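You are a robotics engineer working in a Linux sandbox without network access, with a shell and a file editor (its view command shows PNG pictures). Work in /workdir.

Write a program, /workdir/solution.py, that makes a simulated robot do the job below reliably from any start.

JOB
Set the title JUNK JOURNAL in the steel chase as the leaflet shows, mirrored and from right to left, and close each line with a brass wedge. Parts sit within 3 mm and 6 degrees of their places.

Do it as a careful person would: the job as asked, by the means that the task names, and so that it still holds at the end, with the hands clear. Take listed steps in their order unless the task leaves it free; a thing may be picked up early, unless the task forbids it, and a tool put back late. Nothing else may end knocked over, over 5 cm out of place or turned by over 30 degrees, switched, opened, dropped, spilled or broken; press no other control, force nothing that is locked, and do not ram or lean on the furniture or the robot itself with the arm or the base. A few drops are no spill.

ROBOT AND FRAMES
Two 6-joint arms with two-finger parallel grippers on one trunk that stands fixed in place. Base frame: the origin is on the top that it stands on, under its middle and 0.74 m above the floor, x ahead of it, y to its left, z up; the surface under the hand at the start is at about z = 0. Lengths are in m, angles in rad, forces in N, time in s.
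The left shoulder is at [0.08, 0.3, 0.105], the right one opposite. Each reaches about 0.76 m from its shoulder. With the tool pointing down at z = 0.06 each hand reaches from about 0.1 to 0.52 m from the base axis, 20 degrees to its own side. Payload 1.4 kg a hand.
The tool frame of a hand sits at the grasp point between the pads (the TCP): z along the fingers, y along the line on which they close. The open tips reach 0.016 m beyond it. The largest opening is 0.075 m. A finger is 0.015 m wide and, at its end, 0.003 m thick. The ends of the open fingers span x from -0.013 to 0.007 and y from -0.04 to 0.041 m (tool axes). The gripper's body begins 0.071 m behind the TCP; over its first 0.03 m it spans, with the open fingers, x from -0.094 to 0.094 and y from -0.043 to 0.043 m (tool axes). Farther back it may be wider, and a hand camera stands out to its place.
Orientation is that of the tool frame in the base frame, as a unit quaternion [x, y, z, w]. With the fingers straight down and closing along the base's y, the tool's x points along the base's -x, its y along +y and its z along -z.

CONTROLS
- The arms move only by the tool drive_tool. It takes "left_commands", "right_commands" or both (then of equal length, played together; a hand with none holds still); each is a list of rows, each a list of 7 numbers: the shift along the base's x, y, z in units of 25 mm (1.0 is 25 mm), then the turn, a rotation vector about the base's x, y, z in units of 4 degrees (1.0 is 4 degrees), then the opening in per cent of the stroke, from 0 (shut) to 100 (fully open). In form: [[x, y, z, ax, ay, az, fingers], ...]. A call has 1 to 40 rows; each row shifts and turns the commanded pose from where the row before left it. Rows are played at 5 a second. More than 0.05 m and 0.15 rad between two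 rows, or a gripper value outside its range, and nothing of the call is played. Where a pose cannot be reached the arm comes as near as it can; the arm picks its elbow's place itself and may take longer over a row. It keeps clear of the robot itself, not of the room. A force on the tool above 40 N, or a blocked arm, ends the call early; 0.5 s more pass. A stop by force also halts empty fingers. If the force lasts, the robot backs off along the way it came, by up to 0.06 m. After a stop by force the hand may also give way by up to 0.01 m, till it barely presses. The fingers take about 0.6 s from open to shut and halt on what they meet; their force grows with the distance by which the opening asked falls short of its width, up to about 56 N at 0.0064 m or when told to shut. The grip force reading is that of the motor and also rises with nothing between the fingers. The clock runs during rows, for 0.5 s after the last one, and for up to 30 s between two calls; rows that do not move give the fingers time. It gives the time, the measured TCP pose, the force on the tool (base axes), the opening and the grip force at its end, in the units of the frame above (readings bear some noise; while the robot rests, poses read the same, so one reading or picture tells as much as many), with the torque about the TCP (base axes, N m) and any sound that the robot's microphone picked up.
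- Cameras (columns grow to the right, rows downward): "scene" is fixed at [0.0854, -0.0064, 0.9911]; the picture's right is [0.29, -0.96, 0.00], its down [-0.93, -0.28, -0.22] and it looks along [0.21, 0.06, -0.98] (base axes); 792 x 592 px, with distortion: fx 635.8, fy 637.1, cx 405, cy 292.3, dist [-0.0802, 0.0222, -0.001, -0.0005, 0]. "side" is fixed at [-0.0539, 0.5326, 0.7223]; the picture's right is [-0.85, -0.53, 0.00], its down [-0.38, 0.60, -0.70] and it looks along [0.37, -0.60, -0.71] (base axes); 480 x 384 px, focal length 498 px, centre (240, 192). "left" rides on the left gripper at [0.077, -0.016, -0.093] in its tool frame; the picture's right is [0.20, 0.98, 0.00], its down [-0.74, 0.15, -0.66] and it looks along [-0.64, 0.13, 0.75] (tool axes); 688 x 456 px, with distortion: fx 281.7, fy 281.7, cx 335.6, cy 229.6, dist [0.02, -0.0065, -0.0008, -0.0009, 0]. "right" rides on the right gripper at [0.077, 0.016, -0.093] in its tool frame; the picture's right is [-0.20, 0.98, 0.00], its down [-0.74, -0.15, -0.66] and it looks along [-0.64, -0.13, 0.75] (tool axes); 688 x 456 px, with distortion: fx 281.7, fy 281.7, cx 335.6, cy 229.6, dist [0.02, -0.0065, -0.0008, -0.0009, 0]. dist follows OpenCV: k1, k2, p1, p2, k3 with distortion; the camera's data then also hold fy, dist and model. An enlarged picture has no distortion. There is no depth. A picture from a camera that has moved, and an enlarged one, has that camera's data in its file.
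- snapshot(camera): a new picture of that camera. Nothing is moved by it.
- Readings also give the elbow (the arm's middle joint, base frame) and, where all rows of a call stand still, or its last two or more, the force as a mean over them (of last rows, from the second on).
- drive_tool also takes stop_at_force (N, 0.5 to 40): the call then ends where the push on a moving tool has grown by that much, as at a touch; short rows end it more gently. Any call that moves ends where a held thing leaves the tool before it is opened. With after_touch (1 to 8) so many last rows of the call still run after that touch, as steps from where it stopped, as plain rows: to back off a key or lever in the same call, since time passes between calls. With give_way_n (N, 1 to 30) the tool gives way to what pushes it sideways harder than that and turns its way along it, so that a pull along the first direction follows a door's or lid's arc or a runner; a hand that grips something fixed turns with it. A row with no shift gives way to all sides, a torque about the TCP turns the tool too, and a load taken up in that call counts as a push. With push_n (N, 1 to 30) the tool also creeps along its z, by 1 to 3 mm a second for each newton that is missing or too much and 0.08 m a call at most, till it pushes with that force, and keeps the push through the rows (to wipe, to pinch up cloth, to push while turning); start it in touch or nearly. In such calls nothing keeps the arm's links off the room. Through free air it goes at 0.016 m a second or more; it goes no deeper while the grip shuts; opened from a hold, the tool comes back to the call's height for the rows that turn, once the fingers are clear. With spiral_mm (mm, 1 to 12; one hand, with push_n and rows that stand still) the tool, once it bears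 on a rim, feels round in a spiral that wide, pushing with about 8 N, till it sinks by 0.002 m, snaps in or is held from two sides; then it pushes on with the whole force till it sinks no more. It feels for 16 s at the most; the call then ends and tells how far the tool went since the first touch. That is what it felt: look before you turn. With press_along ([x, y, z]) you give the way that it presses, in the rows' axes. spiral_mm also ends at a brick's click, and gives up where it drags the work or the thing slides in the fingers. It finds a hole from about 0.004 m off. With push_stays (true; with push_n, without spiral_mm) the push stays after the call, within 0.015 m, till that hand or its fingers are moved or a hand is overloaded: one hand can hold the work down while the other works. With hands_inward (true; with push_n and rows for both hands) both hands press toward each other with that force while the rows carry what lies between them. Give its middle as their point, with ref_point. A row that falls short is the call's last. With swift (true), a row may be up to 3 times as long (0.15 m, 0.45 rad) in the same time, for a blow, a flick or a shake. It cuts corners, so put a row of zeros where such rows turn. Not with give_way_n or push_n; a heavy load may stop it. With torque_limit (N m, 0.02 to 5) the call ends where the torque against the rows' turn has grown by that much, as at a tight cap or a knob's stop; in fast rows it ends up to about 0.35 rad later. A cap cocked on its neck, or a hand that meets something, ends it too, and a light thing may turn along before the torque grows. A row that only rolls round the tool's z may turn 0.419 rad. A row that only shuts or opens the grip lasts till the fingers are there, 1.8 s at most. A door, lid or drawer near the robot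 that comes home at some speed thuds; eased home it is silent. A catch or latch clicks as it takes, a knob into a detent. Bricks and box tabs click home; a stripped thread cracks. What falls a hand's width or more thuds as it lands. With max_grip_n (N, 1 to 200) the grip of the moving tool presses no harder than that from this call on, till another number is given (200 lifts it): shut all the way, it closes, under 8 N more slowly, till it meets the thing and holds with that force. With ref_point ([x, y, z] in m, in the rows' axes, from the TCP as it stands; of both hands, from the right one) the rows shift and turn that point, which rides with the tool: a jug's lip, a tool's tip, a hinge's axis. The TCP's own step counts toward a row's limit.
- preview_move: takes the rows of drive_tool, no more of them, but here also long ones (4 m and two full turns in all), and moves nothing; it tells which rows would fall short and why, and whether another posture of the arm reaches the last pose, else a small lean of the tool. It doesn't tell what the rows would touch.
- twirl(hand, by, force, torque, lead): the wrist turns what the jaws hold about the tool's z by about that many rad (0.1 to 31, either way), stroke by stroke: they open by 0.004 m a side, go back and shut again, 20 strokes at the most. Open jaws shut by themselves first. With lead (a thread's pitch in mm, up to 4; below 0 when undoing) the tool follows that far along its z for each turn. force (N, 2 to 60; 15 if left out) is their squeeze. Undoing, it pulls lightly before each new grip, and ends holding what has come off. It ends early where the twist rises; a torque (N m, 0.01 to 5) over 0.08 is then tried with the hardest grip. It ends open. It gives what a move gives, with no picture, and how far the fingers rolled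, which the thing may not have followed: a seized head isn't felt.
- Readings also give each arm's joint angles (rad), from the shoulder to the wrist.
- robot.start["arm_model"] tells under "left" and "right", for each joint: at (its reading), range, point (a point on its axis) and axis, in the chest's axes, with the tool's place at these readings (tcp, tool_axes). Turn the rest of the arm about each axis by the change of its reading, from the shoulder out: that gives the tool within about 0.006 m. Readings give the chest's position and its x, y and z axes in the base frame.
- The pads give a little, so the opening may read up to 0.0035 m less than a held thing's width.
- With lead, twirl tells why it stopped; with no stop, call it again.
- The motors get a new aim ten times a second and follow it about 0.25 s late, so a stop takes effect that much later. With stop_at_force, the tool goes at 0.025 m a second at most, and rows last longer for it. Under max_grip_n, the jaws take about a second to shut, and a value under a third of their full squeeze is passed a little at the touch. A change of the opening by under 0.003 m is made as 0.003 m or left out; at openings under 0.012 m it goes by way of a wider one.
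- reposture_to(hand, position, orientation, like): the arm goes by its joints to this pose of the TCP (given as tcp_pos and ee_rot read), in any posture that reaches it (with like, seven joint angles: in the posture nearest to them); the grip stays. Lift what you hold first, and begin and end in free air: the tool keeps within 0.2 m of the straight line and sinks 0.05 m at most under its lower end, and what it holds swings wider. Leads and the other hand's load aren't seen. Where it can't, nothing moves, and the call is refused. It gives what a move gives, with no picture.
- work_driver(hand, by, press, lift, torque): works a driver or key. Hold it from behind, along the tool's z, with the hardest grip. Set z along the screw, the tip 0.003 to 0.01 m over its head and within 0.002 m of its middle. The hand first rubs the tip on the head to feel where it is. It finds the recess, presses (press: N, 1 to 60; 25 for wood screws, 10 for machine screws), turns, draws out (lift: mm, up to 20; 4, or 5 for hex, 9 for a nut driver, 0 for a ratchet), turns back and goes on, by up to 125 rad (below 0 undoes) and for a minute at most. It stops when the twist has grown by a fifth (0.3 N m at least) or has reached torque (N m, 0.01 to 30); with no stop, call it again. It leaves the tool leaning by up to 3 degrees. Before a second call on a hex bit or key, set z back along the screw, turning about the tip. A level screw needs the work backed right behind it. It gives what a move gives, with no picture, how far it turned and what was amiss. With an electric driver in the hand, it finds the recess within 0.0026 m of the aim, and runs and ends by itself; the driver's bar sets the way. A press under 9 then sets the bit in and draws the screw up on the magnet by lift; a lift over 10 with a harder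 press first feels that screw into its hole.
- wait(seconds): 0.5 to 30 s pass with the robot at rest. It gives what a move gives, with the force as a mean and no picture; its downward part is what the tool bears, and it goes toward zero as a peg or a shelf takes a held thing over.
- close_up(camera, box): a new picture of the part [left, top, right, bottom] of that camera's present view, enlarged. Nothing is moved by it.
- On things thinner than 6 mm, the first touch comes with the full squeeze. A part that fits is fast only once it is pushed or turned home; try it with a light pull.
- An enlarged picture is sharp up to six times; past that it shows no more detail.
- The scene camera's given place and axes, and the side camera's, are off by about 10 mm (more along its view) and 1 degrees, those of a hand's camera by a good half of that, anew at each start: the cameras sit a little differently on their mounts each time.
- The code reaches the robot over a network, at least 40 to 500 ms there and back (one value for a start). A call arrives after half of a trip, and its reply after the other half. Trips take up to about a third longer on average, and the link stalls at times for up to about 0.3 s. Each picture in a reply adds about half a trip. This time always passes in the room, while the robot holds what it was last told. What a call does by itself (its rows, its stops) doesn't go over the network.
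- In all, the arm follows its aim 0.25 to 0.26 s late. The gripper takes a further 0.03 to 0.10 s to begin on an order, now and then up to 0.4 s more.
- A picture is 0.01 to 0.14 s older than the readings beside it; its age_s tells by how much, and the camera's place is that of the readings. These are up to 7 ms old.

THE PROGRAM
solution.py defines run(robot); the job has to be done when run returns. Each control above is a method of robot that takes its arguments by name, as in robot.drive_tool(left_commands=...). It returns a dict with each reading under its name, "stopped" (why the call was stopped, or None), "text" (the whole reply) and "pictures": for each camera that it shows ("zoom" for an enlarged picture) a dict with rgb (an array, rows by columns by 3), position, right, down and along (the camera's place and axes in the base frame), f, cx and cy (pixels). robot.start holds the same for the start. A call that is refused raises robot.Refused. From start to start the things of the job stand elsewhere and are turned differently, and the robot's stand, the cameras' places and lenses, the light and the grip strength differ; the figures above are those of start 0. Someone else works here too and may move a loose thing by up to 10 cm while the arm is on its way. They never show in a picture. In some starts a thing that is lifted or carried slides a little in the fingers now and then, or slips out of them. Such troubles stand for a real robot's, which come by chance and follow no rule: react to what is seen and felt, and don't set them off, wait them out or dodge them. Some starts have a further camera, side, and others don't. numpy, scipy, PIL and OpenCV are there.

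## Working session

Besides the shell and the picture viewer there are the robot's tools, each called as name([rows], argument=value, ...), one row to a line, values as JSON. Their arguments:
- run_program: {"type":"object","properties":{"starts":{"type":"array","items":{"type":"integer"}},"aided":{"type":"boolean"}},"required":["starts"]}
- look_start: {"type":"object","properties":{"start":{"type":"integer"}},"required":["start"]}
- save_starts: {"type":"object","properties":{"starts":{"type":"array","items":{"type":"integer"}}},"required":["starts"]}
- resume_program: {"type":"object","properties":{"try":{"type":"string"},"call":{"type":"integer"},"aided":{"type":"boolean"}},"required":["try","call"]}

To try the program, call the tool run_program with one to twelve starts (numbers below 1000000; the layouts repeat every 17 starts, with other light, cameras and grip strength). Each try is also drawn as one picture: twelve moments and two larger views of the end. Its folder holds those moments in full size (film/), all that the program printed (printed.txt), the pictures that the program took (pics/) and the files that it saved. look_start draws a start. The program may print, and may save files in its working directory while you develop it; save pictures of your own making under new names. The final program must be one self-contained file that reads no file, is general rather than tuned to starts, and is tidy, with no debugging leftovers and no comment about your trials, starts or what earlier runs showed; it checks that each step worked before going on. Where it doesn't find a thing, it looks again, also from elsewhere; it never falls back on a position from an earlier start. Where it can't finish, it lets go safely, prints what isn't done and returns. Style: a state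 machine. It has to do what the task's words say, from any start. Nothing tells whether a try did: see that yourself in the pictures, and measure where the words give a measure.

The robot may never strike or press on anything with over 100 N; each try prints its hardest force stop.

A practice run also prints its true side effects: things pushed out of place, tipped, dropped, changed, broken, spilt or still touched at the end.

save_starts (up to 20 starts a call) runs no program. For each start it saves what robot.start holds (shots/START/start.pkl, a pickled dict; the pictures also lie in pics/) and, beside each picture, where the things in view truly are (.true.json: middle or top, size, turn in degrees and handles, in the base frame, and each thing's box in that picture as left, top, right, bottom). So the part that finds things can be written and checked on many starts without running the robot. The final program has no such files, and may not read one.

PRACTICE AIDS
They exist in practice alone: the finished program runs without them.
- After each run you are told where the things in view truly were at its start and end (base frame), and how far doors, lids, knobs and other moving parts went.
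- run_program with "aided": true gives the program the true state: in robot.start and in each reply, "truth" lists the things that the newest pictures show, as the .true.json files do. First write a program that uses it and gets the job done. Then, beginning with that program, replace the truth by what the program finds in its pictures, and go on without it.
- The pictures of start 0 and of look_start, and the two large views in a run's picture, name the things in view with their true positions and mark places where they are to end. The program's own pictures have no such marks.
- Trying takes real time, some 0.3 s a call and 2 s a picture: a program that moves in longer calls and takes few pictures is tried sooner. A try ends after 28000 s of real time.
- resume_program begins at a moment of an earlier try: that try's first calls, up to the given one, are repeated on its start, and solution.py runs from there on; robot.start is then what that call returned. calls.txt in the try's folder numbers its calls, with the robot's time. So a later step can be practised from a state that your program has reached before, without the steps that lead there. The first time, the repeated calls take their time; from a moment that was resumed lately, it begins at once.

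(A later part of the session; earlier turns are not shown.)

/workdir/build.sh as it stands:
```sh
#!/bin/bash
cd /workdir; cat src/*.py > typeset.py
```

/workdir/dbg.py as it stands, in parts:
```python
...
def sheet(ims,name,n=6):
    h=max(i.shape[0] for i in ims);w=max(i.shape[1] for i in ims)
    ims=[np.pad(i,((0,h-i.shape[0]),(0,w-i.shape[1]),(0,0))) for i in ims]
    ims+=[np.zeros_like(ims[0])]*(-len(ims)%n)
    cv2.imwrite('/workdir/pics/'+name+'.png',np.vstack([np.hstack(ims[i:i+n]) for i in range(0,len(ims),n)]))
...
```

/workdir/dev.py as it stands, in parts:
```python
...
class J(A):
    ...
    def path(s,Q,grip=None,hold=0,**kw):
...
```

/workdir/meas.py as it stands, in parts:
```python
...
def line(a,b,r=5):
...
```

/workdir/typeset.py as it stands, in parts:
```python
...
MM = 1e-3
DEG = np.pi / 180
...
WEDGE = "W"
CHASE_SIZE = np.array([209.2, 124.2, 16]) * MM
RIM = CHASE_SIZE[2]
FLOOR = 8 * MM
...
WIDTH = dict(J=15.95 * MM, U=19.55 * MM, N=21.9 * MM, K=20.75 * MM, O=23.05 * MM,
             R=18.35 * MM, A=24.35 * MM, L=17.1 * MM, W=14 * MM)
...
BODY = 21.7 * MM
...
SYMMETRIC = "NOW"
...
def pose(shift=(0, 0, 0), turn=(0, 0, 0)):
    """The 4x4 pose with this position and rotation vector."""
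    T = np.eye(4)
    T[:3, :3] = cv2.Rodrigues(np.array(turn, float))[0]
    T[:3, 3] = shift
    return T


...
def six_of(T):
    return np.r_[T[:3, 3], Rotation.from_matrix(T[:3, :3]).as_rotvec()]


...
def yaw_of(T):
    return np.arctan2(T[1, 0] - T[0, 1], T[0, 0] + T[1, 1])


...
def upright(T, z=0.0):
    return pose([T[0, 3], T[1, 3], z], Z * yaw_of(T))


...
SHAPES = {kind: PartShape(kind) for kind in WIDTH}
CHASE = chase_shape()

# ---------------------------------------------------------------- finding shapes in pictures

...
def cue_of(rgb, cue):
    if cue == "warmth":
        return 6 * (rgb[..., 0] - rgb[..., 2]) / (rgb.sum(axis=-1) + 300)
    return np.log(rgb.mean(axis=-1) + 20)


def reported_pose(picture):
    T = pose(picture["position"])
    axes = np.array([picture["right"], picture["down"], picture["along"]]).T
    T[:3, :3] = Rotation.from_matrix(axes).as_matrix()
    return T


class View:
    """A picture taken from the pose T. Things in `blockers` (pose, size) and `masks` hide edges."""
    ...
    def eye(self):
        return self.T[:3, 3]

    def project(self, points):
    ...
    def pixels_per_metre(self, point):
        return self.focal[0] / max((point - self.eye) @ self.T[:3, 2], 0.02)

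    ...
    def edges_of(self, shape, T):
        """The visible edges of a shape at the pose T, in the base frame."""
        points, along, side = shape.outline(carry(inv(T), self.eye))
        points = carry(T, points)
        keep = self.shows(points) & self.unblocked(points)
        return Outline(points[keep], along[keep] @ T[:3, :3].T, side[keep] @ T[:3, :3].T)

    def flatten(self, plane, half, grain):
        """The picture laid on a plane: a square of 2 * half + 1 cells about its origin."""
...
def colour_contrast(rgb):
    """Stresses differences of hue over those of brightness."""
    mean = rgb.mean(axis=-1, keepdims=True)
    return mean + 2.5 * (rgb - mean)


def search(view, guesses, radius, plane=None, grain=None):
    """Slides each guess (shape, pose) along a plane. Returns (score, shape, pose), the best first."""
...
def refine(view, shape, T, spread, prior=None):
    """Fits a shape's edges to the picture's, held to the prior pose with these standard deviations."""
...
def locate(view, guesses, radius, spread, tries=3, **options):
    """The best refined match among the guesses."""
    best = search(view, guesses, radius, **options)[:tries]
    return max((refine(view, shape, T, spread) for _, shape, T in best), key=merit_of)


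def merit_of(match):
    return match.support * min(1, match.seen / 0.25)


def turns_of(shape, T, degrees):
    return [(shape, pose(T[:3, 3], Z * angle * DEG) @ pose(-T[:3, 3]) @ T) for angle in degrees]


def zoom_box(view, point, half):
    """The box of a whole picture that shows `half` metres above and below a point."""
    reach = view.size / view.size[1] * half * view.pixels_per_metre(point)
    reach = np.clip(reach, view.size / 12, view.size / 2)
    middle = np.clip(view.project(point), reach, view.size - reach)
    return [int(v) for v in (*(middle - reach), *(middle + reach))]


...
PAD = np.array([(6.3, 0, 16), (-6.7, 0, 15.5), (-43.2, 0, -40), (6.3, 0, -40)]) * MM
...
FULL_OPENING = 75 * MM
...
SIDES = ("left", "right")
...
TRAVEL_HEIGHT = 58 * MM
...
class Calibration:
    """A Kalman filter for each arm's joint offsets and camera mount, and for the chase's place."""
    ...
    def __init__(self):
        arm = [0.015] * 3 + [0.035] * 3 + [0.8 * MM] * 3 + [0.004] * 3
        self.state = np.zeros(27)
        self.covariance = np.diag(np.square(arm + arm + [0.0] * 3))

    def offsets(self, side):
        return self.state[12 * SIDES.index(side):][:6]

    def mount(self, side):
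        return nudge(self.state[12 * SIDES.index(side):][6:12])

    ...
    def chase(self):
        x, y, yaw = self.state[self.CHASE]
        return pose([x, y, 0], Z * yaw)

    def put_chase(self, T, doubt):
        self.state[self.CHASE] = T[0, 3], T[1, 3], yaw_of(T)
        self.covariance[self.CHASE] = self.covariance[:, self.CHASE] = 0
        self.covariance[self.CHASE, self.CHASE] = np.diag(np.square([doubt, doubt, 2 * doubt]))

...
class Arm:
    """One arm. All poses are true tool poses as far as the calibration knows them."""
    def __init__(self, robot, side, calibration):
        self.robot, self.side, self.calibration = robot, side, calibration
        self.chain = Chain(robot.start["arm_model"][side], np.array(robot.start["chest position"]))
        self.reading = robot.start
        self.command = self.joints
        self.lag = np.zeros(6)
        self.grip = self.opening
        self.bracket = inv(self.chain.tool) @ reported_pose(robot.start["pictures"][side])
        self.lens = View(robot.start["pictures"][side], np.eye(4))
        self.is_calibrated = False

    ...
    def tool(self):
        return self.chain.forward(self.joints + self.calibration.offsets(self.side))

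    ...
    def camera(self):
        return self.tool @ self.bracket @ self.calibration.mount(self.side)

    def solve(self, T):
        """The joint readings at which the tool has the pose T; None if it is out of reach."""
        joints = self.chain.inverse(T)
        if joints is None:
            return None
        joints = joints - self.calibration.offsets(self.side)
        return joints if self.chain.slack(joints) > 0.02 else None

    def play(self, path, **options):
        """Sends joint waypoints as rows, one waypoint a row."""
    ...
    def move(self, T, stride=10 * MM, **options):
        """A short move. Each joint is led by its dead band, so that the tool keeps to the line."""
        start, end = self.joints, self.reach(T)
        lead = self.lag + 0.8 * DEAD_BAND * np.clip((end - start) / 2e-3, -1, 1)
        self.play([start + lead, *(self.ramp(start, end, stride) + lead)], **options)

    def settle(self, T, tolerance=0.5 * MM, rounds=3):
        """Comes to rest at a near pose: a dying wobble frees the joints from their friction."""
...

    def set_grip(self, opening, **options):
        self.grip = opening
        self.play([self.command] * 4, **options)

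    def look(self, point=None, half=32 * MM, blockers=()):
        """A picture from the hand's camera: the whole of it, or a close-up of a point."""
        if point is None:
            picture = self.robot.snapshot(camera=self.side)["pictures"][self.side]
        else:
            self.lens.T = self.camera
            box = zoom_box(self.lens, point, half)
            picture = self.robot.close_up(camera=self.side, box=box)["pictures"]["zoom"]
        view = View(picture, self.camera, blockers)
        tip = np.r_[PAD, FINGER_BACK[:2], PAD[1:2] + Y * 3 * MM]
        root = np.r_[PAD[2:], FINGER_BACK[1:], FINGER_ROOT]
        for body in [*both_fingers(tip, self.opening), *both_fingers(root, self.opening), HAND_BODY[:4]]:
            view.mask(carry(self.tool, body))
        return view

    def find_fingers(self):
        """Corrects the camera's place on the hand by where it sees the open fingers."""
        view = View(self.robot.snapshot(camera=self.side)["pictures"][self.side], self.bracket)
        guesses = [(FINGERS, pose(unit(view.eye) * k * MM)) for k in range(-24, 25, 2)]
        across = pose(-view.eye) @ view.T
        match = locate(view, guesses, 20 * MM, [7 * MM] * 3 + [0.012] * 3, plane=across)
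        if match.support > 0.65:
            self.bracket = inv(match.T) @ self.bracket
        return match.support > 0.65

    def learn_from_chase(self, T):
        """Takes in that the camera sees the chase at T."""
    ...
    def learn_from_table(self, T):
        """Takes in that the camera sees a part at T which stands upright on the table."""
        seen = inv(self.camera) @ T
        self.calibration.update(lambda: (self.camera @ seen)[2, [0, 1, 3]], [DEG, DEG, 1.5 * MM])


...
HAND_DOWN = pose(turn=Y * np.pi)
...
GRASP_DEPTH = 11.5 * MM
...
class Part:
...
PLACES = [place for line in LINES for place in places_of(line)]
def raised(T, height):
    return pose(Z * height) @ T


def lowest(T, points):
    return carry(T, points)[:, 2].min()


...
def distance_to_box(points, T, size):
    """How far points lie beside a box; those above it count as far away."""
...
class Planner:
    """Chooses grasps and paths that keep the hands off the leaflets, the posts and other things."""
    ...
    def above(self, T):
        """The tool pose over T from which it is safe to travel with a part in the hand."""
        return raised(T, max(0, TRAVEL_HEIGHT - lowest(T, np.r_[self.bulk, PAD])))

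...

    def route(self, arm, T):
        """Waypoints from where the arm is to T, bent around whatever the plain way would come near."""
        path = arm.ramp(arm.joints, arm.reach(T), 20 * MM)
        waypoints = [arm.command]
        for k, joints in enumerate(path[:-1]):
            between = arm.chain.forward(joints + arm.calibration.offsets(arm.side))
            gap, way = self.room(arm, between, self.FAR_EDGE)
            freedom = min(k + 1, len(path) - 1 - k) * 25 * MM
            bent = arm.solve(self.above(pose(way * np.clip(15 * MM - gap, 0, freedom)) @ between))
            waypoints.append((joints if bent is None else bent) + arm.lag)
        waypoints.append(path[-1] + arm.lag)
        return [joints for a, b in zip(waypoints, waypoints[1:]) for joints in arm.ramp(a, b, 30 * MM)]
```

```bash
cd /workdir && python - <<'EOF'
import re
p='src/30_view.py';s=open(p).read()
i=s.index('def zoom_box')
s=s[:i]+'''def blobs_in(view, middle, radius):
    """Points on the table where something of a part's size and colour lies, the likeliest first."""
    grain = 2.5 * MM
    half = int(radius / grain)
    plane = pose([middle[0], middle[1], 0.7 * BODY])
    rgb, valid = view.flatten(plane, half, grain)
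    ground = cv2.medianBlur(rgb.clip(0, 255).astype(np.uint8), 35).astype(np.float32)
    warmer = cue_of(rgb, "warmth") - cue_of(ground, "warmth")
    unlike = norm(colour_contrast(np.log((rgb + 20) / (ground + 20))), axis=2) / 3 ** 0.5
    distance = np.hypot(*np.mgrid[-14:15, -14:15]) * grain
    core, ring = distance < 11 * MM, np.abs(distance - 28 * MM) < 4 * MM
    score = cv2.filter2D((warmer.clip(0, 0.5) + 0.4 * unlike.clip(0, 0.5)) * valid, -1,
                         core / core.sum() - ring / ring.sum())
    rows, columns = np.nonzero((score == cv2.dilate(score, np.ones((15, 15)))) & (score > 0.15))
    points = carry(plane, np.c_[columns - half, rows - half, 0 * rows] * grain)
    return points[np.argsort(-score[rows, columns])]


class Camera:
    """A camera and the pose T that it is believed to have."""

    def __init__(self, robot, name):
        self.robot, self.name = robot, name
        picture = robot.start["pictures"][name]
        self.T = self.reported = reported_pose(picture)
        self.lens = View(picture, np.eye(4))

    def look(self, point=None, half=32 * MM, blockers=()):
        """The whole picture, or a close-up that shows `half` metres above and below a point."""
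        if point is None:
            return View(self.robot.snapshot(camera=self.name)["pictures"][self.name], self.T, blockers)
        point, size = carry(inv(self.T), point), self.lens.size
        reach = np.clip(size / size[1] * half * self.lens.pixels_per_metre(point), size / 12, size / 2)
        middle = np.clip(self.lens.project(point), reach, size - reach)
        box = [int(v) for v in (*(middle - reach), *(middle + reach))]
        return View(self.robot.close_up(camera=self.name, box=box)["pictures"]["zoom"], self.T, blockers)
'''
open(p,'w').write(s)

p='src/50_arm.py';s=open(p).read()
s=s.replace('[0.8 * MM] * 3 + [0.004] * 3','[0.3 * MM] * 3 + [0.008] * 3')
s=s.replace('''        self.bracket = inv(self.chain.tool) @ reported_pose(robot.start["pictures"][side])
        self.lens = View(robot.start["pictures"][side], np.eye(4))
''','''        self.eye = Camera(robot, side)
        self.bracket = inv(self.chain.tool) @ self.eye.reported
''')
s=s.replace("self.tool @ self.bracket @ self.calibration.mount(self.side)","self.tool @ self.calibration.mount(self.side) @ self.bracket")
a=s.index('        if point is None:\n            picture');b=s.index('        tip = np.r_[PAD')
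s=s[:a]+'''        self.eye.T = self.camera
        view = self.eye.look(point, half, blockers)
'''+s[b:]
s=s.replace('''        view = View(self.robot.snapshot(camera=self.side)["pictures"][self.side], self.bracket)
''','''        self.eye.T = self.bracket
        view = self.eye.look()
''')
open(p,'w').write(s)

p='src/60_plan.py';s=open(p).read()
s=s.replace('''    def route(self, arm, T):''','''    def viewpoints(self, arm, point, count):
        """Up to `count` tool poses from which the hand's camera sees a point, from all round it."""
        found = []
        for yaw in np.arange(12) * 30 * DEG:
            options = []
            for lean, distance in product((0, 15, -15, 30, 45), (0.11, 0.15, 0.2, 0.27)):
                T = pose(point, Z * yaw) @ HAND_DOWN @ pose(turn=Y * lean * DEG) @ pose(-Z * distance)
                if lowest(T, np.r_[self.bulk, PAD]) > TRAVEL_HEIGHT + 20 * MM:
                    options.append((self.cost(arm, T) + 10 * distance + abs(lean) * DEG, T))
            cost, T = min(options, key=lambda option: option[0])
            if cost < 3.6:
                found.append(T)
        found.sort(key=lambda T: arm.solve(T)[5])
        return [found[k] for k in np.unique(np.linspace(0, len(found) - 1, count).round().astype(int)) if found]

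    def route(self, arm, T):''')
open(p,'w').write(s)
EOF
cat > src/70_job.py <<'EOF'


# ---------------------------------------------------------------- the job

PARKS = (1.5, 1.05, 1.9)
SURE = 0.72
LIKELY = 0.6
ON_TABLE = [5 * MM, 5 * MM, 6 * MM, 2 * DEG, 2 * DEG, 6 * DEG]


class Setback(Exception):
    """A step didn't work; the state machine goes on with the state that is named."""

    def __init__(self, reason, state):
        super().__init__(reason)
        self.state = state


def identify(view, point, kinds):
    """The part that stands upright near a point, or None."""
    guesses = [(SHAPES[kind], pose(point * [1, 1, 0], Z * yaw * DEG))
               for kind in kinds for yaw in range(0, 180 if kind in SYMMETRIC else 360, 10)]
    matches = [refine(view, shape, T, ON_TABLE) for _, shape, T in search(view, guesses, 14 * MM)[:8]]
    matches = [match for match in matches if match.support > SURE and match.seen > 0.5]
    return max(matches, key=lambda match: match.support + 0.2 * (match.shape.kind != WEDGE), default=None)


class Typesetter:
    """The state machine. Each state is a method that returns the next state."""

    def __init__(self, robot):
        self.robot = robot
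        self.calibration = Calibration()
        self.arms = [Arm(robot, side, self.calibration) for side in SIDES]
        self.cameras = [Camera(robot, name) for name in ("scene", "side") if name in robot.start["pictures"]]
        self.planner = Planner(self.arms)
        self.arm = self.arms[0]
        self.chase = None
        self.loose = []
        self.clutter = []
        self.seated = {}
        self.plan = None
        self.held = None
        self.setbacks = Counter()

    def run(self):
        state = self.find_chase
        while state and self.setbacks[self.place] < 12:
            try:
                state = state()
            except Setback as setback:
                print(f"{state.__name__}: {setback}")
                self.setbacks[self.place] += 1
                state = setback.state
            except (Interrupted, self.robot.Refused) as error:
                print(f"{state.__name__}: {error}")
                self.setbacks[self.place] += 1
                state = self.recover
        self.finish()

    # What is known

    @property
    def place(self):
        """The number of the first place that is still empty."""
        return next((k for k in range(len(PLACES)) if k not in self.seated), None)

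    @property
    def missing(self):
        needed = Counter(place.kind for k, place in enumerate(PLACES) if k not in self.seated)
        return needed - Counter(part.kind for part in self.loose)

    def boxes(self, but=None):
        """The boxes of all known parts."""
        boxes = [part.box for part in self.loose if part is not but]
        return boxes + [(self.chase @ T, SHAPES[PLACES[k].kind].size) for k, T in self.seated.items()]

    def obstacles(self, but):
        return self.boxes(but) + [(self.chase, CHASE_SIZE)]

    def free_spots(self, part):
        """Clear places on the table, between the arms and the chase, to put a part down on."""
        things = [other.centre for other in self.loose if other is not part] + self.clutter
        grid = [np.array([x, y, 0]) for x in np.arange(0.18, 0.4, 0.035)
                for y in self.chase[1, 3] * 0.7 + np.arange(-0.21, 0.22, 0.035)]
        free = [spot for spot in [part.T[:3, 3] * [1, 1, 0], *grid]
                if all(norm((spot - thing)[:2]) > 60 * MM for thing in things)
                and distance_to_box(spot[None], self.chase, CHASE_SIZE) > 45 * MM]
        spots = []
        for spot in sorted(free, key=lambda spot: norm(spot - part.centre) + norm(spot - [0.24, spot[1], 0])):
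            if all(norm(spot - other) > 0.08 for other in spots):
                spots.append(spot)
        return spots[:7]

    # Moves and looks that several states share

    def travel(self, arm, T):
        clear = self.planner.above(arm.tool)
        if clear[2, 3] > arm.tool[2, 3] + 10 * MM:
            arm.move(clear)
        arm.play(self.planner.route(arm, T))

    def park(self, arm, angle=PARKS[0]):
        swivel = arm.chain.points[0] * [1, 1, 0]
        T = pose(swivel, Z * np.sign(swivel[1]) * angle) @ pose([0.24, 0, 0.13]) @ HAND_DOWN
        if norm(arm.tool[:3, 3] - T[:3, 3]) > 0.04:
            self.travel(arm, T)

    def take_turn(self, arm):
        """Gives the room over the table to one arm."""
        for other in self.arms:
            if other is not arm:
                self.park(other)
        self.arm = arm

    def blockers(self):
        if self.held is None:
            return self.boxes()
        return self.boxes() + [(self.arm.tool @ self.held, self.plan.part.shape.size)]

    def sight_chase(self):
        """Finds the chase with the working hand's camera and learns from it."""
        arm, expected = self.arm, self.calibration.chase
        self.chase = expected
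        view = arm.look(blockers=self.blockers())
        spread = [10 * MM] * 3 + [3 * DEG] * 3
        match = locate(view, turns_of(CHASE, expected, range(-8, 9, 2)), 50 * MM, spread)
        if merit_of(match) < LIKELY:
            match = locate(view, turns_of(CHASE, expected, range(0, 360, 3)), 0.15, spread)
        if merit_of(match) < LIKELY:
            return False
        seen = inv(arm.camera) @ match.T
        if not arm.learn_from_chase(match.T):
            self.calibration.put_chase(match.T, 10 * MM)
        self.chase = arm.camera @ seen
        return True

    def sight_part(self, radius):
        """Finds the part that is to be picked near where it is expected."""
        part = self.plan.part
        view = self.arm.look(part.centre, 24 * MM + radius, self.boxes(part))
        match = locate(view, turns_of(part.shape, part.T, range(-10, 11, 5)), radius, ON_TABLE)
        if merit_of(match) < LIKELY:
            self.loose.remove(part)
            raise Setback(f"{part.kind} isn't where it was seen", self.survey)
        part.T = match.T

    def sight_held(self):
        """Measures how the part sits in the hand. Returns the picture."""
        arm, shape = self.arm, self.plan.part.shape
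        T = arm.tool @ self.held
        view = arm.look(carry(T, Z * BODY / 2), 38 * MM)
        spread = [3 * MM] * 3 + [2 * DEG] * 3
        match = refine(view, shape, T, spread)
        if merit_of(match) < SURE:
            guesses = [(shape, arm.tool @ pose(turn=Y * turn * DEG) @ self.held) for turn in range(-40, 41, 5)]
            match = locate(view, guesses, 12 * MM, spread, tries=5)
        if merit_of(match) < LIKELY:
            raise Setback("the part isn't seen in the hand", self.recover)
        self.held = inv(arm.tool) @ match.T
        return view

    def seating(self):
        """Looks at the held part and the chase, and returns the part's pose in the chase."""
        view = self.arm.look(blockers=self.blockers())
        match = refine(view, CHASE, self.chase, [3 * MM] * 3 + [DEG] * 3)
        if merit_of(match) < LIKELY:
            raise Setback("the chase isn't where it was seen", self.recover)
        self.chase = match.T
        view = self.sight_held()
        view.blockers = self.blockers()
        match = refine(view, CHASE, self.chase, [0.3 * MM] * 3 + [0.1 * DEG] * 3)
        self.chase = match.T
        return inv(self.chase) @ self.arm.tool @ self.held

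    def steer(self, aim, tolerance):
        """Brings the held part to a pose in the chase's frame, as the camera sees it."""
        for _ in range(5):
            self.arm.settle(self.chase @ aim @ inv(self.held), rounds=2)
            error = six_of(inv(aim) @ self.seating())
            if np.all(np.abs(error) < np.r_[tolerance, [2 * DEG] * 3]):
                return
        raise Setback("the part can't be brought to its aim", self.recover)

    # States

    def find_chase(self):
        guesses = [(CHASE, pose([0.38, -0.1, 0], Z * yaw * DEG)) for yaw in range(0, 360, 4)]
        for angle in PARKS:
            for arm in self.arms:
                self.park(arm, angle)
            for camera in self.cameras:
                match = locate(camera.look(), guesses, 0.45, [0.02] * 5 + [0.1], tries=4, grain=3 * MM)
                if merit_of(match) > SURE:
                    self.calibration.put_chase(match.T, 25 * MM)
                    self.chase = self.calibration.chase
                    self.arm = min(self.arms, key=lambda arm: norm(arm.chain.points[0] - self.chase[:3, 3]))
                    return self.calibrate
        raise Setback("the chase isn't seen", self.find_chase)

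    def calibrate(self):
        arm = self.arm
        self.take_turn(arm)
        arm.set_grip(FULL_OPENING)
        has_fingers = arm.find_fingers()
        sightings = 0
        views = self.planner.viewpoints(arm, self.chase[:3, 3], 5)
        for T in views:
            self.travel(arm, T)
            has_fingers = has_fingers or arm.find_fingers()
            sightings += self.sight_chase()
        if views and not sightings:
            raise Setback("the hand's camera doesn't see the chase", self.find_chase)
        arm.is_calibrated = True
        return self.choose if self.loose else self.survey

    def survey(self):
        for angle in PARKS:
            for arm in self.arms:
                self.park(arm, angle)
            for camera in self.cameras:
                self.align(camera)
                self.search_with(camera)
                if not self.missing:
                    return self.choose
        return self.choose

    def align(self, camera):
        """Corrects a fixed camera's pose by where it sees the chase."""
        self.chase = self.calibration.chase
        if camera.T is camera.reported:
            view = camera.look(self.chase[:3, 3], 0.16, self.boxes())
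            match = locate(view, turns_of(CHASE, self.chase, range(-4, 5, 2)), 60 * MM, [0.02] * 6)
            if merit_of(match) > SURE:
                camera.T = self.chase @ inv(match.T) @ camera.T

    def search_with(self, camera):
        middle = self.chase[:3, 3]
        blobs = [point for point in blobs_in(camera.look(), middle, 0.5) if 0.05 < point[0] < 0.62][:30]
        for point in blobs:
            if not self.missing:
                return
            if any(norm((point - T[:3, 3])[:2]) < 20 * MM for T, _ in self.boxes()):
                continue
            match = identify(camera.look(point), point, WIDTH)
            if match:
                self.loose.append(Part(match.shape.kind, upright(match.T)))

    def choose(self):
        if self.place is None:
            return self.inspect
        place = PLACES[self.place]
        self.chase = self.calibration.chase
        plans = [plan for part in self.loose if part.kind == place.kind
                 for plan in self.planner.plans(part, self.chase @ place.T, self.obstacles(part),
                                                self.free_spots(part))]
        if not plans:
            raise Setback(f"no {place.kind} is in reach", self.survey)
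        self.plan = min(plans, key=lambda plan: plan.cost)
        self.plan.part.T = self.plan.start
        self.take_turn(self.plan.arm)
        return self.approach if self.arm.is_calibrated else self.calibrate

    def approach(self):
        arm, plan, part = self.arm, self.plan, self.plan.part
        arm.grip = plan.opening
        self.travel(arm, self.planner.above(part.T @ plan.hold))
        self.sight_part(20 * MM)
        seen = inv(arm.camera) @ part.T
        arm.learn_from_table(part.T)
        part.T = arm.camera @ seen
        return self.grasp

    def grasp(self):
        arm, plan, part = self.arm, self.plan, self.plan.part
        arm.move(raised(part.T @ plan.hold, GRASP_DEPTH + 8 * MM))
        self.sight_part(6 * MM)
        arm.move(raised(part.T @ plan.hold, 3 * MM))
        for _ in range(4):
            arm.settle(part.T @ plan.hold, rounds=2)
            self.sight_part(6 * MM)
            if norm((part.T @ plan.hold - arm.tool)[:3, 3]) < 1.2 * MM:
                break
        self.held = inv(arm.tool) @ part.T
        self.loose.remove(part)
        arm.set_grip(0)
        if not -4.5 * MM < arm.opening - plan.width < 2 * MM:
            raise Setback("the fingers didn't close on the part", self.recover)
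        arm.move(self.planner.above(arm.tool))
        self.sight_held()
        return self.carry if plan.is_final else self.set_down

    def carry(self):
        aim = raised(PLACES[self.place].T, 40 * MM)
        self.travel(self.arm, self.planner.above(self.calibration.chase @ aim @ inv(self.held)))
        if not self.sight_chase():
            raise Setback("the chase isn't seen", self.recover)
        self.sight_held()
        return self.insert

    def insert(self):
        place = PLACES[self.place]
        half = WIDTH[place.kind] / 2
        home = place.T[0, 3] + 0.6 * MM * (place.kind != WEDGE)
        aside = home - 4 * MM
        entry = max(aside, half - place.line.half_length + 1.2 * MM)

        def at(x, z):
            return pose([x, place.line.y, z])

        self.steer(at(aside, FLOOR + BODY + 6 * MM), [1.5 * MM, 1.5 * MM, 2 * MM])
        self.arm.move(self.chase @ at(aside, RIM + 5 * MM) @ inv(self.held))
        self.steer(at(entry, RIM + 3 * MM), [0.7 * MM, 0.5 * MM, 1.5 * MM])
        self.arm.move(self.chase @ at(entry, FLOOR + 2 * MM) @ inv(self.held), stride=3 * MM)
        self.steer(at(max(home, entry), FLOOR + 0.5 * MM), [0.6 * MM, 1 * MM, 1 * MM])
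        return self.check

    def release(self):
        arm = self.arm
        part = Part(self.plan.part.kind, arm.tool @ self.held)
        self.held = None
        arm.set_grip(self.plan.width + 8 * MM)
        arm.move(raised(arm.tool, 25 * MM), stride=5 * MM)
        self.loose.append(part)
        self.plan = self.plan._replace(part=part)
        return part

    def check(self):
        part = self.release()
        if not self.sight_chase():
            raise Setback("the chase isn't seen", self.survey)
        self.sight_part(6 * MM)
        T = inv(self.chase) @ part.T
        error = six_of(inv(PLACES[self.place].T) @ T)
        if norm(error[:2]) > 2.2 * MM or abs(error[2]) > 3 * MM or norm(error[3:]) > 4.5 * DEG:
            raise Setback(f"{part.kind} doesn't sit in its place", self.choose)
        self.loose.remove(part)
        self.seated[self.place] = T
        return self.choose

    def set_down(self):
        T = self.plan.goal @ inv(self.held)
        self.travel(self.arm, self.planner.above(T))
        self.sight_held()
        T = self.plan.goal @ inv(self.held)
        self.arm.move(raised(T, 4 * MM))
        self.arm.settle(raised(T, -1 * MM), rounds=1)
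        part = self.release()
        self.sight_part(8 * MM)
        part.T = upright(part.T)
        return self.choose

    def recover(self):
        return None

    def inspect(self):
        return None

    def finish(self):
        for arm in self.arms:
            self.park(arm)
        print("Not done:", [PLACES[k].kind for k in range(len(PLACES)) if k not in self.seated])


def run(robot):
    Typesetter(robot).run()
EOF
./build.sh
cat > wrap.py <<'EOF'
"""dev wrapper: logs states, matches and moves; saves overlays"""
import sys,time,os,pickle,traceback
sys.path.insert(0,'/workdir')
import typeset as ts, numpy as np, cv2
from typeset import MM,DEG,inv,six_of
np.set_printoptions(precision=1,suppress=True,linewidth=200)
LOG=open('log.txt','w',buffering=1)
S=dict(job=None,n=0,t=0,view=None,calls=0,truth=None)
def log(*a): print('%6.1f'%S['t'],*a,file=LOG)
def mmdeg(T): d=six_of(T);return np.r_[d[:3]*1e3,d[3:]/DEG]
def wrap(obj,name,after=None,before=None):
    f=getattr(obj,name)
    def g(*a,**k):
        if before: before(*a,**k)
        r=f(*a,**k)
        if after: after(r,*a,**k)
        return r
    g.__name__=name
    setattr(obj,name,g)
class Robot:
    def __init__(s,r): s.r=r;s.start=r.start;s.Refused=r.Refused
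    def __getattr__(s,n):
        f=getattr(s.r,n)
        def g(**k):
            r=f(**k);S['calls']+=1;S['t']=r.get('time',S['t'])
            if r.get('truth'): S['truth']=r['truth']
            if r.get('stopped'): log('STOPPED',r['stopped'])
            if 'heard' in r['text'] or 'sound' in r['text']: log('SOUND',[l for l in r['text'].split('\n') if 'heard' in l or 'sound' in l])
            if r.get('pictures'): S['pic']=list(r['pictures'].values())[0]
            return r
        return g
def flush():
    v=S['view']
    if v is None: return
    im=np.ascontiguousarray(v.raw['rgb'][:,:,::-1]).copy()
    best={}
    for m in v.matches:
        k=id(m.shape)
        if k not in best or ts.merit_of(m)>=ts.merit_of(best[k]): best[k]=m
    ms=sorted(best.values(),key=lambda m:-ts.merit_of(m))[:2]
    for m,col in zip(ms,((0,0,255),(255,0,0))):
        for u in v.project(v.edges_of(m.shape,m.T).points):
            cv2.circle(im,(int(u[0]*16),int(u[1]*16)),14,col,-1,cv2.LINE_AA,4)
    t='%d %s '%(v.n,v.state)+' '.join('%s %.2f/%.2f'%(getattr(m.shape,'kind','C'),m.support,m.seen) for m in ms)
    cv2.putText(im,t,(3,18),0,.6,(0,0,0),4);cv2.putText(im,t,(3,18),0,.6,(255,255,255),1)
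    cv2.imwrite('ov/%03d.jpg'%v.n,im);log('   pic',t,'call',v.call)
    if KEEP: pickle.dump(dict(pic=v.raw,T=v.T,masked=np.packbits(v.masked),blockers=v.blockers,matches=[(getattr(m.shape,'kind','C'),m.T,m.support) for m in v.matches]),open('ov/%03d.pkl'%v.n,'wb'))
    S['view']=None
KEEP=True
def looked(v,*a,**k):
    flush();S['n']+=1;v.n=S['n'];v.matches=[];v.state=S.get('state');v.raw=S['pic'];v.call=S['calls'];S['view']=v
def install():
    os.makedirs('ov',exist_ok=True)
    wrap(ts.Camera,'look',looked)
    wrap(ts,'refine',lambda m,v,*a,**k:v.matches.append(m))
    J=ts.Typesetter
    for n in 'find_chase calibrate survey choose approach grasp carry insert check set_down recover inspect finish examine sweep let_go nudge'.split():
        if hasattr(J,n):
            def before(j,n=n,*a,**k):
                flush();S['state']=n;S['job']=j;log('==',n,j.place,j.arm.side,'cpu %.0f'%time.process_time(),'call',S['calls'])
            wrap(J,n,before=before)
    def chose(r,j):
        p=j.plan
        if p and r.__name__!='inspect': log('plan',p.part.kind,p.arm.side,'cost %.1f'%p.cost,'final' if p.is_final else 'detour to %s'%mmdeg(p.goal),'from',mmdeg(p.start),'hold',mmdeg(inv(ts.HAND_DOWN)@p.hold),'open %.0f'%(p.opening*1e3))
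    wrap(J,'choose',chose)
    wrap(J,'survey',lambda r,j:(flush(),log('loose',[(p.kind,p.rest,*np.round(p.T[:2,3]*1e3).astype(int).tolist(),round(ts.yaw_of(p.T)/DEG)) for p in j.loose],'missing',dict(j.missing))))
    wrap(J,'sight_chase',lambda r,j:(flush(),log('chase',r,mmdeg(j.chase),'ekf',mmdeg(j.calibration.chase)[[0,1,5]],'off',j.calibration.offsets(j.arm.side)*1e3,mmdeg(j.calibration.mount(j.arm.side)))))
    wrap(J,'sight_part',lambda r,j,*a,**k:(flush(),log('part',mmdeg(j.plan.part.T),'hold err',mmdeg(inv(j.plan.part.T@j.plan.hold)@j.arm.tool))))
    wrap(J,'sight_held',lambda r,j:log('held',mmdeg(inv(j.plan.hold)@inv(j.held)),'open %.1f'%(j.arm.opening*1e3)))
    wrap(J,'seating',lambda r,j:(flush(),log('seating',mmdeg(r))))
    wrap(J,'steer',before=lambda j,aim,*a,**k:log('steer to',mmdeg(aim)[:3]))
    wrap(J,'check',lambda r,j:log('SEATED',[(ts.PLACES[k].kind,mmdeg(inv(ts.PLACES[k].T)@T)) for k,T in j.seated.items()][-1:]))
    def moved(name):
        def f(r,a,T,*x,**k): log('  ',name,'err',np.r_[(a.tool-T)[:3,3]*1e3,mmdeg(inv(T)@a.tool)[3:]],'F',np.array(a.reading[a.side+'_force']),'lag',a.lag*1e3)
        return f
    wrap(ts.Arm,'move',moved('move'),lambda *a,**k:flush());wrap(ts.Arm,'settle',moved('settle'),lambda *a,**k:flush())
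    wrap(ts.Arm,'set_grip',lambda r,a,*x,**k:log('   grip %.1f force %.1f'%(a.opening*1e3,a.reading[a.side+'_grasp_force'])))
    wrap(ts.Arm,'find_fingers',lambda r,a:log('fingers',r,mmdeg(a.bracket)))
    import builtins
    ts.print=lambda *a:(log('PRINT',*a),builtins.print(*a))
def run(robot,hook=None):
    install()
    if hook: hook()
    try: ts.run(Robot(robot))
    except Exception: log(traceback.format_exc());traceback.print_exc()
    flush();print('robot time %.0f cpu %.0f pics %d calls %d'%(S['t'],time.process_time(),S['n'],S['calls']))
EOF
cat > solution.py <<'EOF'
import sys; sys.path.insert(0,'/workdir')
from wrap import run
EOF
python -c "import typeset"
```

```text
(no output)
```

run_program(starts=[5], aided=true)

```text
start 5: the program ran to its end; ended at 195 s after 93 calls; force stops 0; side effects: ty j1 is still touched; picture: runs/011_start5/film.png
truly, at the start (base frame, m): type chase middle [0.368, -0.001, 0.008], turned -88.0 degrees; letter j block middle [0.104, -0.047, 0.012], turned 118.0 degrees; letter u block middle [0.316, 0.158, 0.012], turned -113.0 degrees; letter n block middle [0.484, -0.028, 0.012], turned -96.0 degrees; letter k block middle [0.276, 0.217, 0.012], turned -41.0 degrees; brass wedge middle [0.252, -0.173, 0.011], turned 99.0 degrees; letter j block middle [0.256, 0.036, 0.012], turned -44.0 degrees; letter o block middle [0.502, 0.092, 0.012], turned -102.0 degrees; letter u block middle [0.443, 0.242, 0.012], turned -61.0 degrees; letter r block middle [0.268, 0.115, 0.012], turned 71.0 degrees; letter n block middle [0.412, -0.201, 0.012], turned -48.0 degrees; letter a block middle [0.502, -0.122, 0.012], turned 73.0 degrees; letter l block middle [0.251, -0.072, 0.012], turned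 0.0 degrees; brass wedge middle [0.35, -0.174, 0.011], turned 45.0 degrees; purple ticket pack middle [0.257, 0.395, 0.007], turned -87.0 degrees; green ticket pack middle [0.257, 0.469, 0.007], turned -94.0 degrees
truly, at the end (base frame, m): type chase middle [0.368, -0.001, 0.008], turned -88.0 degrees; letter j block middle [0.104, -0.047, 0.012], turned 118.0 degrees; letter u block middle [0.316, 0.158, 0.012], turned -113.0 degrees; letter n block middle [0.484, -0.028, 0.012], turned -96.0 degrees; letter k block middle [0.276, 0.217, 0.012], turned -41.0 degrees; brass wedge middle [0.252, -0.173, 0.011], turned 99.0 degrees; letter j block middle [0.087, -0.534, 0.116], turned 95.0 degrees; letter o block middle [0.502, 0.092, 0.012], turned -102.0 degrees; letter u block middle [0.443, 0.242, 0.012], turned -61.0 degrees; letter r block middle [0.268, 0.115, 0.012], turned 71.0 degrees; letter n block middle [0.412, -0.201, 0.012], turned -48.0 degrees; letter a block middle [0.502, -0.122, 0.012], turned 73.0 degrees; letter l block middle [0.251, -0.072, 0.012], turned 0.0 degrees; brass wedge middle [0.35, -0.174, 0.011], turned 45.0 degrees; music section middle [0.05, -0.562, 0.013], turned -89.0 degrees; page rest middle [0.12, -0.562, 0.006], turned -90.0 degrees
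insert: the part can't be brought to its aim
Not done: ['J', 'U', 'N', 'K', 'W', 'J', 'O', 'U', 'R', 'N', 'A', 'L', 'W']
robot time 195 cpu 13 pics 49 calls 93
```

```bash
cd /workdir; cut -c1-210 runs/011_start5/log.txt
```

```text
   0.0 == find_chase 0 left cpu 0 call 0
   9.8    pic 1 find_chase C 0.93/1.00 call 3
   9.8 == calibrate 0 right cpu 1 call 3
  12.7    grip 75.0 force 0.1
  12.7 fingers True [ 80.4  15.5 -99.4 -29.5 -36.1  97.3]
  21.3    pic 2 calibrate C 0.86/1.00 call 5
  21.3    pic 3 calibrate C 0.99/0.95 call 7
  21.3 chase True [359.3  -1.3   0.1   0.    0.1 -88.6] ekf [359.4  -1.5 -88.6] off [ -3.5  10.9  10.8  37.9  11.5 -25.5] [-0.   0.   0.  -0.1  0.  -0.1]
  25.7    pic 4 calibrate C 1.00/0.92 call 9
  25.7 chase True [357.1  -4.9  -0.7  -0.    0.2 -88.8] ekf [357.7  -4.6 -88.8] off [ -3.1  -2.   18.2  43.1   5.  -23.4] [-0.1 -0.  -0.  -0.2  0.3 -0.1]
  29.6    pic 5 calibrate C 0.96/0.85 call 11
  29.6 chase True [357.   -3.6   0.1  -0.2   0.2 -88.6] ekf [357.9  -4.4 -88.6] off [ -3.4  -2.5  19.8  41.1   9.1 -28. ] [-0.1 -0.1 -0.  -0.1  0.1  0. ]
  34.9    pic 6 calibrate C 0.96/0.78 call 13
  34.9 chase True [356.9  -4.2  -0.2   0.    0.2 -88.6] ekf [357.7  -4.8 -88.7] off [ -3.2  -2.9  20.4  42.1  12.7 -26.2] [-0.2 -0.1 -0.  -0.1 -0.1  0. ]
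  38.8    pic 7 calibrate C 1.00/0.79 call 15
  38.8 chase True [357.3  -3.1  -0.5   0.1   0.4 -88.7] ekf [358.1  -4.1 -88.7] off [ -3.5  -0.4  15.7  43.1  12.9 -24.8] [-0.2 -0.  -0.  -0.1 -0.2 -0.1]
  38.8 == survey 0 right cpu 2 call 15
  45.9    pic 8 survey C 1.00/1.00 call 17
  45.9    pic 9 survey  call 18
  45.9    pic 10 survey W 0.89/1.00 J 0.42/1.00 call 19
  45.9    pic 11 survey L 0.99/1.00 J 0.61/1.00 call 20
  45.9    pic 12 survey J 0.97/1.00 W 0.74/1.00 call 21
  45.9    pic 13 survey U 0.93/1.00 J 0.61/1.00 call 22
  45.9    pic 14 survey K 0.98/1.00 W 0.68/1.00 call 23
  45.9    pic 15 survey N 0.96/1.00 L 0.68/1.00 call 24
  45.9    pic 16 survey J 0.99/1.00 W 0.72/1.00 call 25
  45.9    pic 17 survey O 0.97/1.00 L 0.43/1.00 call 26
  45.9    pic 18 survey N 0.91/1.00 W 0.75/1.00 call 27
  45.9    pic 19 survey A 0.95/1.00 W 0.63/1.00 call 28
  45.9    pic 20 survey W 0.95/1.00 J 0.42/1.00 call 29
  45.9    pic 21 survey R 0.99/1.00 L 0.71/1.00 call 30
  45.9    pic 22 survey U 0.99/1.00 W 0.71/1.00 call 31
  45.9 loose [('W', 0, 243, -178, 99), ('L', 0, 241, -74, 0), ('J', 0, 95, -48, 118), ('U', 0, 437, 239, -62), ('K', 0, 268, 215, -41), ('N', 0, 475, -32, 83), ('J', 0, 247, 34, -44), ('O', 0, 492, 89, 78), ('N
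  45.9 == choose 0 right cpu 11 call 31
  45.9 plan J right cost 0.0 final from [246.9  34.3   0.    0.    0.  -44.1] hold [  -1.1    0.   -26.2   -0.    -0.  -180. ] open 41
  45.9 == approach 0 right cpu 11 call 31
  66.8    pic 23 approach J 0.92/1.00 call 33
  66.8 part [246.7  35.4   2.4   0.1   0.5 -43.6] hold err [  3.8   4.4 -47.8  -0.    0.2   1.2]
  66.8 == grasp 0 right cpu 12 call 33
  68.6    move err [ 1.2 -0.4  1.5 -0.1  0.1  0.1] F [-0.2 -0.4  0.5] lag [0. 0. 0. 0. 0. 0.]
  68.6    pic 24 grasp J 0.90/1.00 call 35
  68.6 part [246.   35.5   2.5   0.4   1.  -43.9] hold err [  1.   -1.2 -20.6  -0.2   0.7  -0.2]
  70.3    move err [ 0.2 -1.3  0.4 -0.  -0.1 -0.3] F [0.  1.3 0.2] lag [0. 0. 0. 0. 0. 0.]
  78.0    settle err [-0.5 -0.3 -1.5  0.  -0.1  0. ] F [ 0.2 -0.7 -0.1] lag [  2.5   2.4 -11.2   4.5   2.7   8.8]
  78.0    pic 25 grasp J 0.90/0.93 call 39
  78.0 part [246.4  35.2   3.4   0.1   1.2 -43.6] hold err [-0.7  0.8  2.4  0.4 -0.1  0.3]
  86.2    settle err [ 0.4  0.9 -0.9  0.1 -0.1 -0.2] F [-0.3  0.3  0.4] lag [ 0.6  0.1 -1.5  1.2  1.8  6.1]
  86.2    pic 26 grasp J 0.90/1.00 call 42
  86.2 part [247.1  34.8   3.    0.5   1.2 -44. ] hold err [-1.1 -0.8  0.5 -0.3 -0.  -0.6]
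  94.2    settle err [ 0.9  2.5  0.5  0.3 -0.2  0.2] F [-0.3  1.4  0.3] lag [-0.3 -3.3  0.9  2.5  3.   4.5]
  94.2    pic 27 grasp J 0.89/1.00 call 45
  94.2 part [247.   34.5   3.    0.4   1.2 -44.1] hold err [-1.2 -2.8 -0.5  0.4 -0.3  0.1]
 102.4    settle err [ 0.1 -0.3 -0.8 -0.  -0.   0.1] F [ 0.6 -0.2 -0.2] lag [ 0.7 -2.6 -6.5  5.9  2.7  6.6]
 102.4    pic 28 grasp J 0.89/1.00 call 48
 102.4 part [246.7  34.5   2.8   0.    1.3 -43.7] hold err [ 0.5  0.2  0.6  0.4 -0.   0.4]
 104.4    grip 24.4 force 58.9
 106.3    move err [ 0.8 -0.5  0.3 -0.1  0.1  0. ] F [-0.5 -1.  -1.1] lag [ 0.7 -2.6 -6.5  5.9  2.7  6.6]
 106.3 held [0.4 0.1 0.8 0.3 0.3 0.4] open 24.4
 106.3    pic 29 grasp J 0.76/0.66 call 51
 106.3 == carry 0 right cpu 12 call 51
 109.1    pic 30 carry C 1.00/0.70 call 53
 109.1 chase True [358.   -5.7  -0.5  -0.1   0.  -88.7] ekf [358.1  -4.4 -88.7] off [ -3.2  -0.7  16.9  41.7  13.  -24.8] [-0.3 -0.  -0.  -0.1 -0.1 -0. ]
 109.1 held [ 1.3  0.2  0.1  0.2 -0.9  0.1] open 24.4
 109.1    pic 31 carry J 0.82/0.66 call 54
 109.1 == insert 0 right cpu 12 call 54
 109.1 steer to [35.1 30.  35.7]
 118.0    settle err [-0.5 -0.5 -0.2  0.1  0.1 -0.1] F [-2.8 -0.8 -0.3] lag [-0.6  2.4 -8.4 -0.2  2.8  6.6]
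 118.0    pic 32 insert C 1.00/0.67 call 57
 118.0 held [ 1.   0.2  0.4  0.3 -0.6 -0. ] open 24.4
 118.0    pic 33 insert C 0.96/0.24 J 0.84/0.66 call 58
 118.0 seating [37.3 29.9 35.3 -0.1  0.1 -0.1]
 126.4    settle err [ 0.2 -0.7 -0.2 -0.1  0.   0.1] F [-0.5 -0.9  0.1] lag [ 4.   5.6 -8.3  4.1  3.2  7.4]
 126.4    pic 34 insert C 0.99/0.67 call 61
 126.4 held [ 1.   0.2  0.4  0.3 -0.6 -0. ] open 24.4
 126.4    pic 35 insert C 0.94/0.24 J 0.85/0.66 call 62
 126.4 seating [35.7 29.8 35.5 -0.2  0.  -0.2]
 128.2    move err [1.4 0.8 1.  0.1 0.1 0. ] F [0.7 1.3 0.9] lag [ 4.   5.6 -8.3  4.1  3.2  7.4]
 128.2 steer to [35.1 30.  19. ]
 136.1    settle err [-0.6 -0.  -1.4 -0.1  0.2 -0. ] F [-0.5  0.4  0. ] lag [ 2.9 -1.6 -6.9  0.7  3.5  6.1]
 136.1    pic 36 insert C 0.99/0.63 call 66
 136.1 held [ 1.   0.2  0.4  0.5 -0.5  0.1] open 24.4
 136.1    pic 37 insert J 0.86/0.65 C 0.94/0.20 call 67
 136.1 seating [36.1 29.8 17.3 -0.4 -0.2  0.1]
 140.5    settle err [ 0.4  0.1 -0.2  0.  -0.  -0.2] F [-1.4 -0.9  0.6] lag [ 3.1 -2.3 -6.4  1.2  3.8  9.3]
 140.5    pic 38 insert C 0.99/0.64 call 69
 140.5 held [ 0.8  0.2  0.6  0.3 -0.4 -0.1] open 24.4
 140.5    pic 39 insert J 0.85/0.66 C 0.96/0.21 call 70
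 140.5 seating [34.8 30.2 19.4  0.2  0.3 -0. ]
 142.8    move err [ 0.4  1.   5.6  0.5 -0.3  0. ] F [0.  0.2 1.4] lag [ 3.1 -2.3 -6.4  1.2  3.8  9.3]
 142.8 steer to [39.1 30.   8.5]
 150.5    settle err [ 0.4  0.7  1.7  0.  -0.3  0. ] F [-0.5 -1.6  0.2] lag [ 4.  -0.  -3.6  1.8  5.3  8.5]
 150.5    pic 40 insert C 0.98/0.62 call 74
 150.5 held [ 2.6  0.5 -2.2  0.8  2.2 -0.1] open 24.4
 150.5    pic 41 insert C 0.96/0.19 J 0.70/0.64 call 75
 150.5 seating [34.5 30.3  7.2 -0.3  2.7  0.1]
 159.2    settle err [ 0.2  1.3 -0.3  0.3 -0.4 -0.2] F [-0.5  0.1 -0.7] lag [ 2.1  1.9 -8.8 13.9  8.1  6.6]
 159.2    pic 42 insert C 0.98/0.61 call 78
 159.2 held [ 3.2  0.8 -3.7  1.3  4.4  0.4] open 24.4
 159.2    pic 43 insert C 0.93/0.18 J 0.62/0.60 call 79
 159.2 seating [34.4 30.3  7.1 -0.2  2.8  0.8]
 167.9    settle err [ 0.2  3.3 -1.2  0.1 -0.8 -0.1] F [-0.6  0.6 -0.2] lag [-0.2  2.9 -5.8 25.7 25.9  8.9]
 167.9    pic 44 insert C 0.95/0.62 call 82
 167.9 held [ 3.3  0.7 -3.2  1.2  2.8  0.2] open 24.4
 167.9    pic 45 insert J 0.65/0.58 C 0.89/0.18 call 83
 167.9 seating [35.4 30.6  7.7  0.3 -0.6 -0.1]
 176.4    settle err [ 0.5  2.7 -0.3  0.3 -0.5 -0.1] F [ 0.9  3.2 -0.6] lag [-4.8 -0.6  0.9 30.  29.7  9.8]
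 176.4    pic 46 insert C 0.96/0.62 call 86
 176.4 held [ 3.6  0.8 -3.7  1.3  2.9  0.2] open 24.4
 176.4    pic 47 insert C 0.92/0.18 J 0.65/0.59 call 87
 176.4 seating [35.  30.6  7.5  0.3  0.6  0.1]
 184.8    settle err [ 0.5  3.5  0.3  0.1 -0.7  0.1] F [-2.1  0.2 -1.1] lag [-9.7 -3.3  3.5 30.  30.   5.9]
 184.8    pic 48 insert C 0.97/0.63 call 90
 184.8 held [ 2.1  0.4 -1.3  1.   1.1  0.1] open 24.4
 184.8    pic 49 insert J 0.73/0.57 C 0.95/0.18 call 91
 184.8 seating [37.4 30.4 11.5  0.4 -1.1 -0.1]
 184.8 PRINT insert: the part can't be brought to its aim
 184.8 == recover 0 right cpu 13 call 91
 184.8 == finish 0 right cpu 13 call 91
 187.1    move err [  0.1 -10.3   1.6  -0.6   1.8   0.5] F [-1.  -0.2 -1.4] lag [-9.7 -3.3  3.5 30.  30.   5.9]
 194.9 PRINT Not done: ['J', 'U', 'N', 'K', 'W', 'J', 'O', 'U', 'R', 'N', 'A', 'L', 'W']
```

```bash
cd /workdir && cat > ov.py <<'EOF'
import sys,cv2,glob,numpy as np
run=sorted(glob.glob('runs/'+sys.argv[1]+'*'))[-1]
ims=[cv2.imread('%s/ov/%03d.jpg'%(run,int(n))) for n in sys.argv[2:]]
n=2 if len(ims)<=4 else 3
w=688 if n==2 else 600
ims=[cv2.resize(i,(w,int(w*i.shape[0]/i.shape[1])),interpolation=cv2.INTER_AREA) for i in ims]
from dbg import sheet
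sheet(ims,'ov',min(n,len(ims)))
EOF
python ov.py 011 28 29 39 41 43 49
```

```text
(no output)
```

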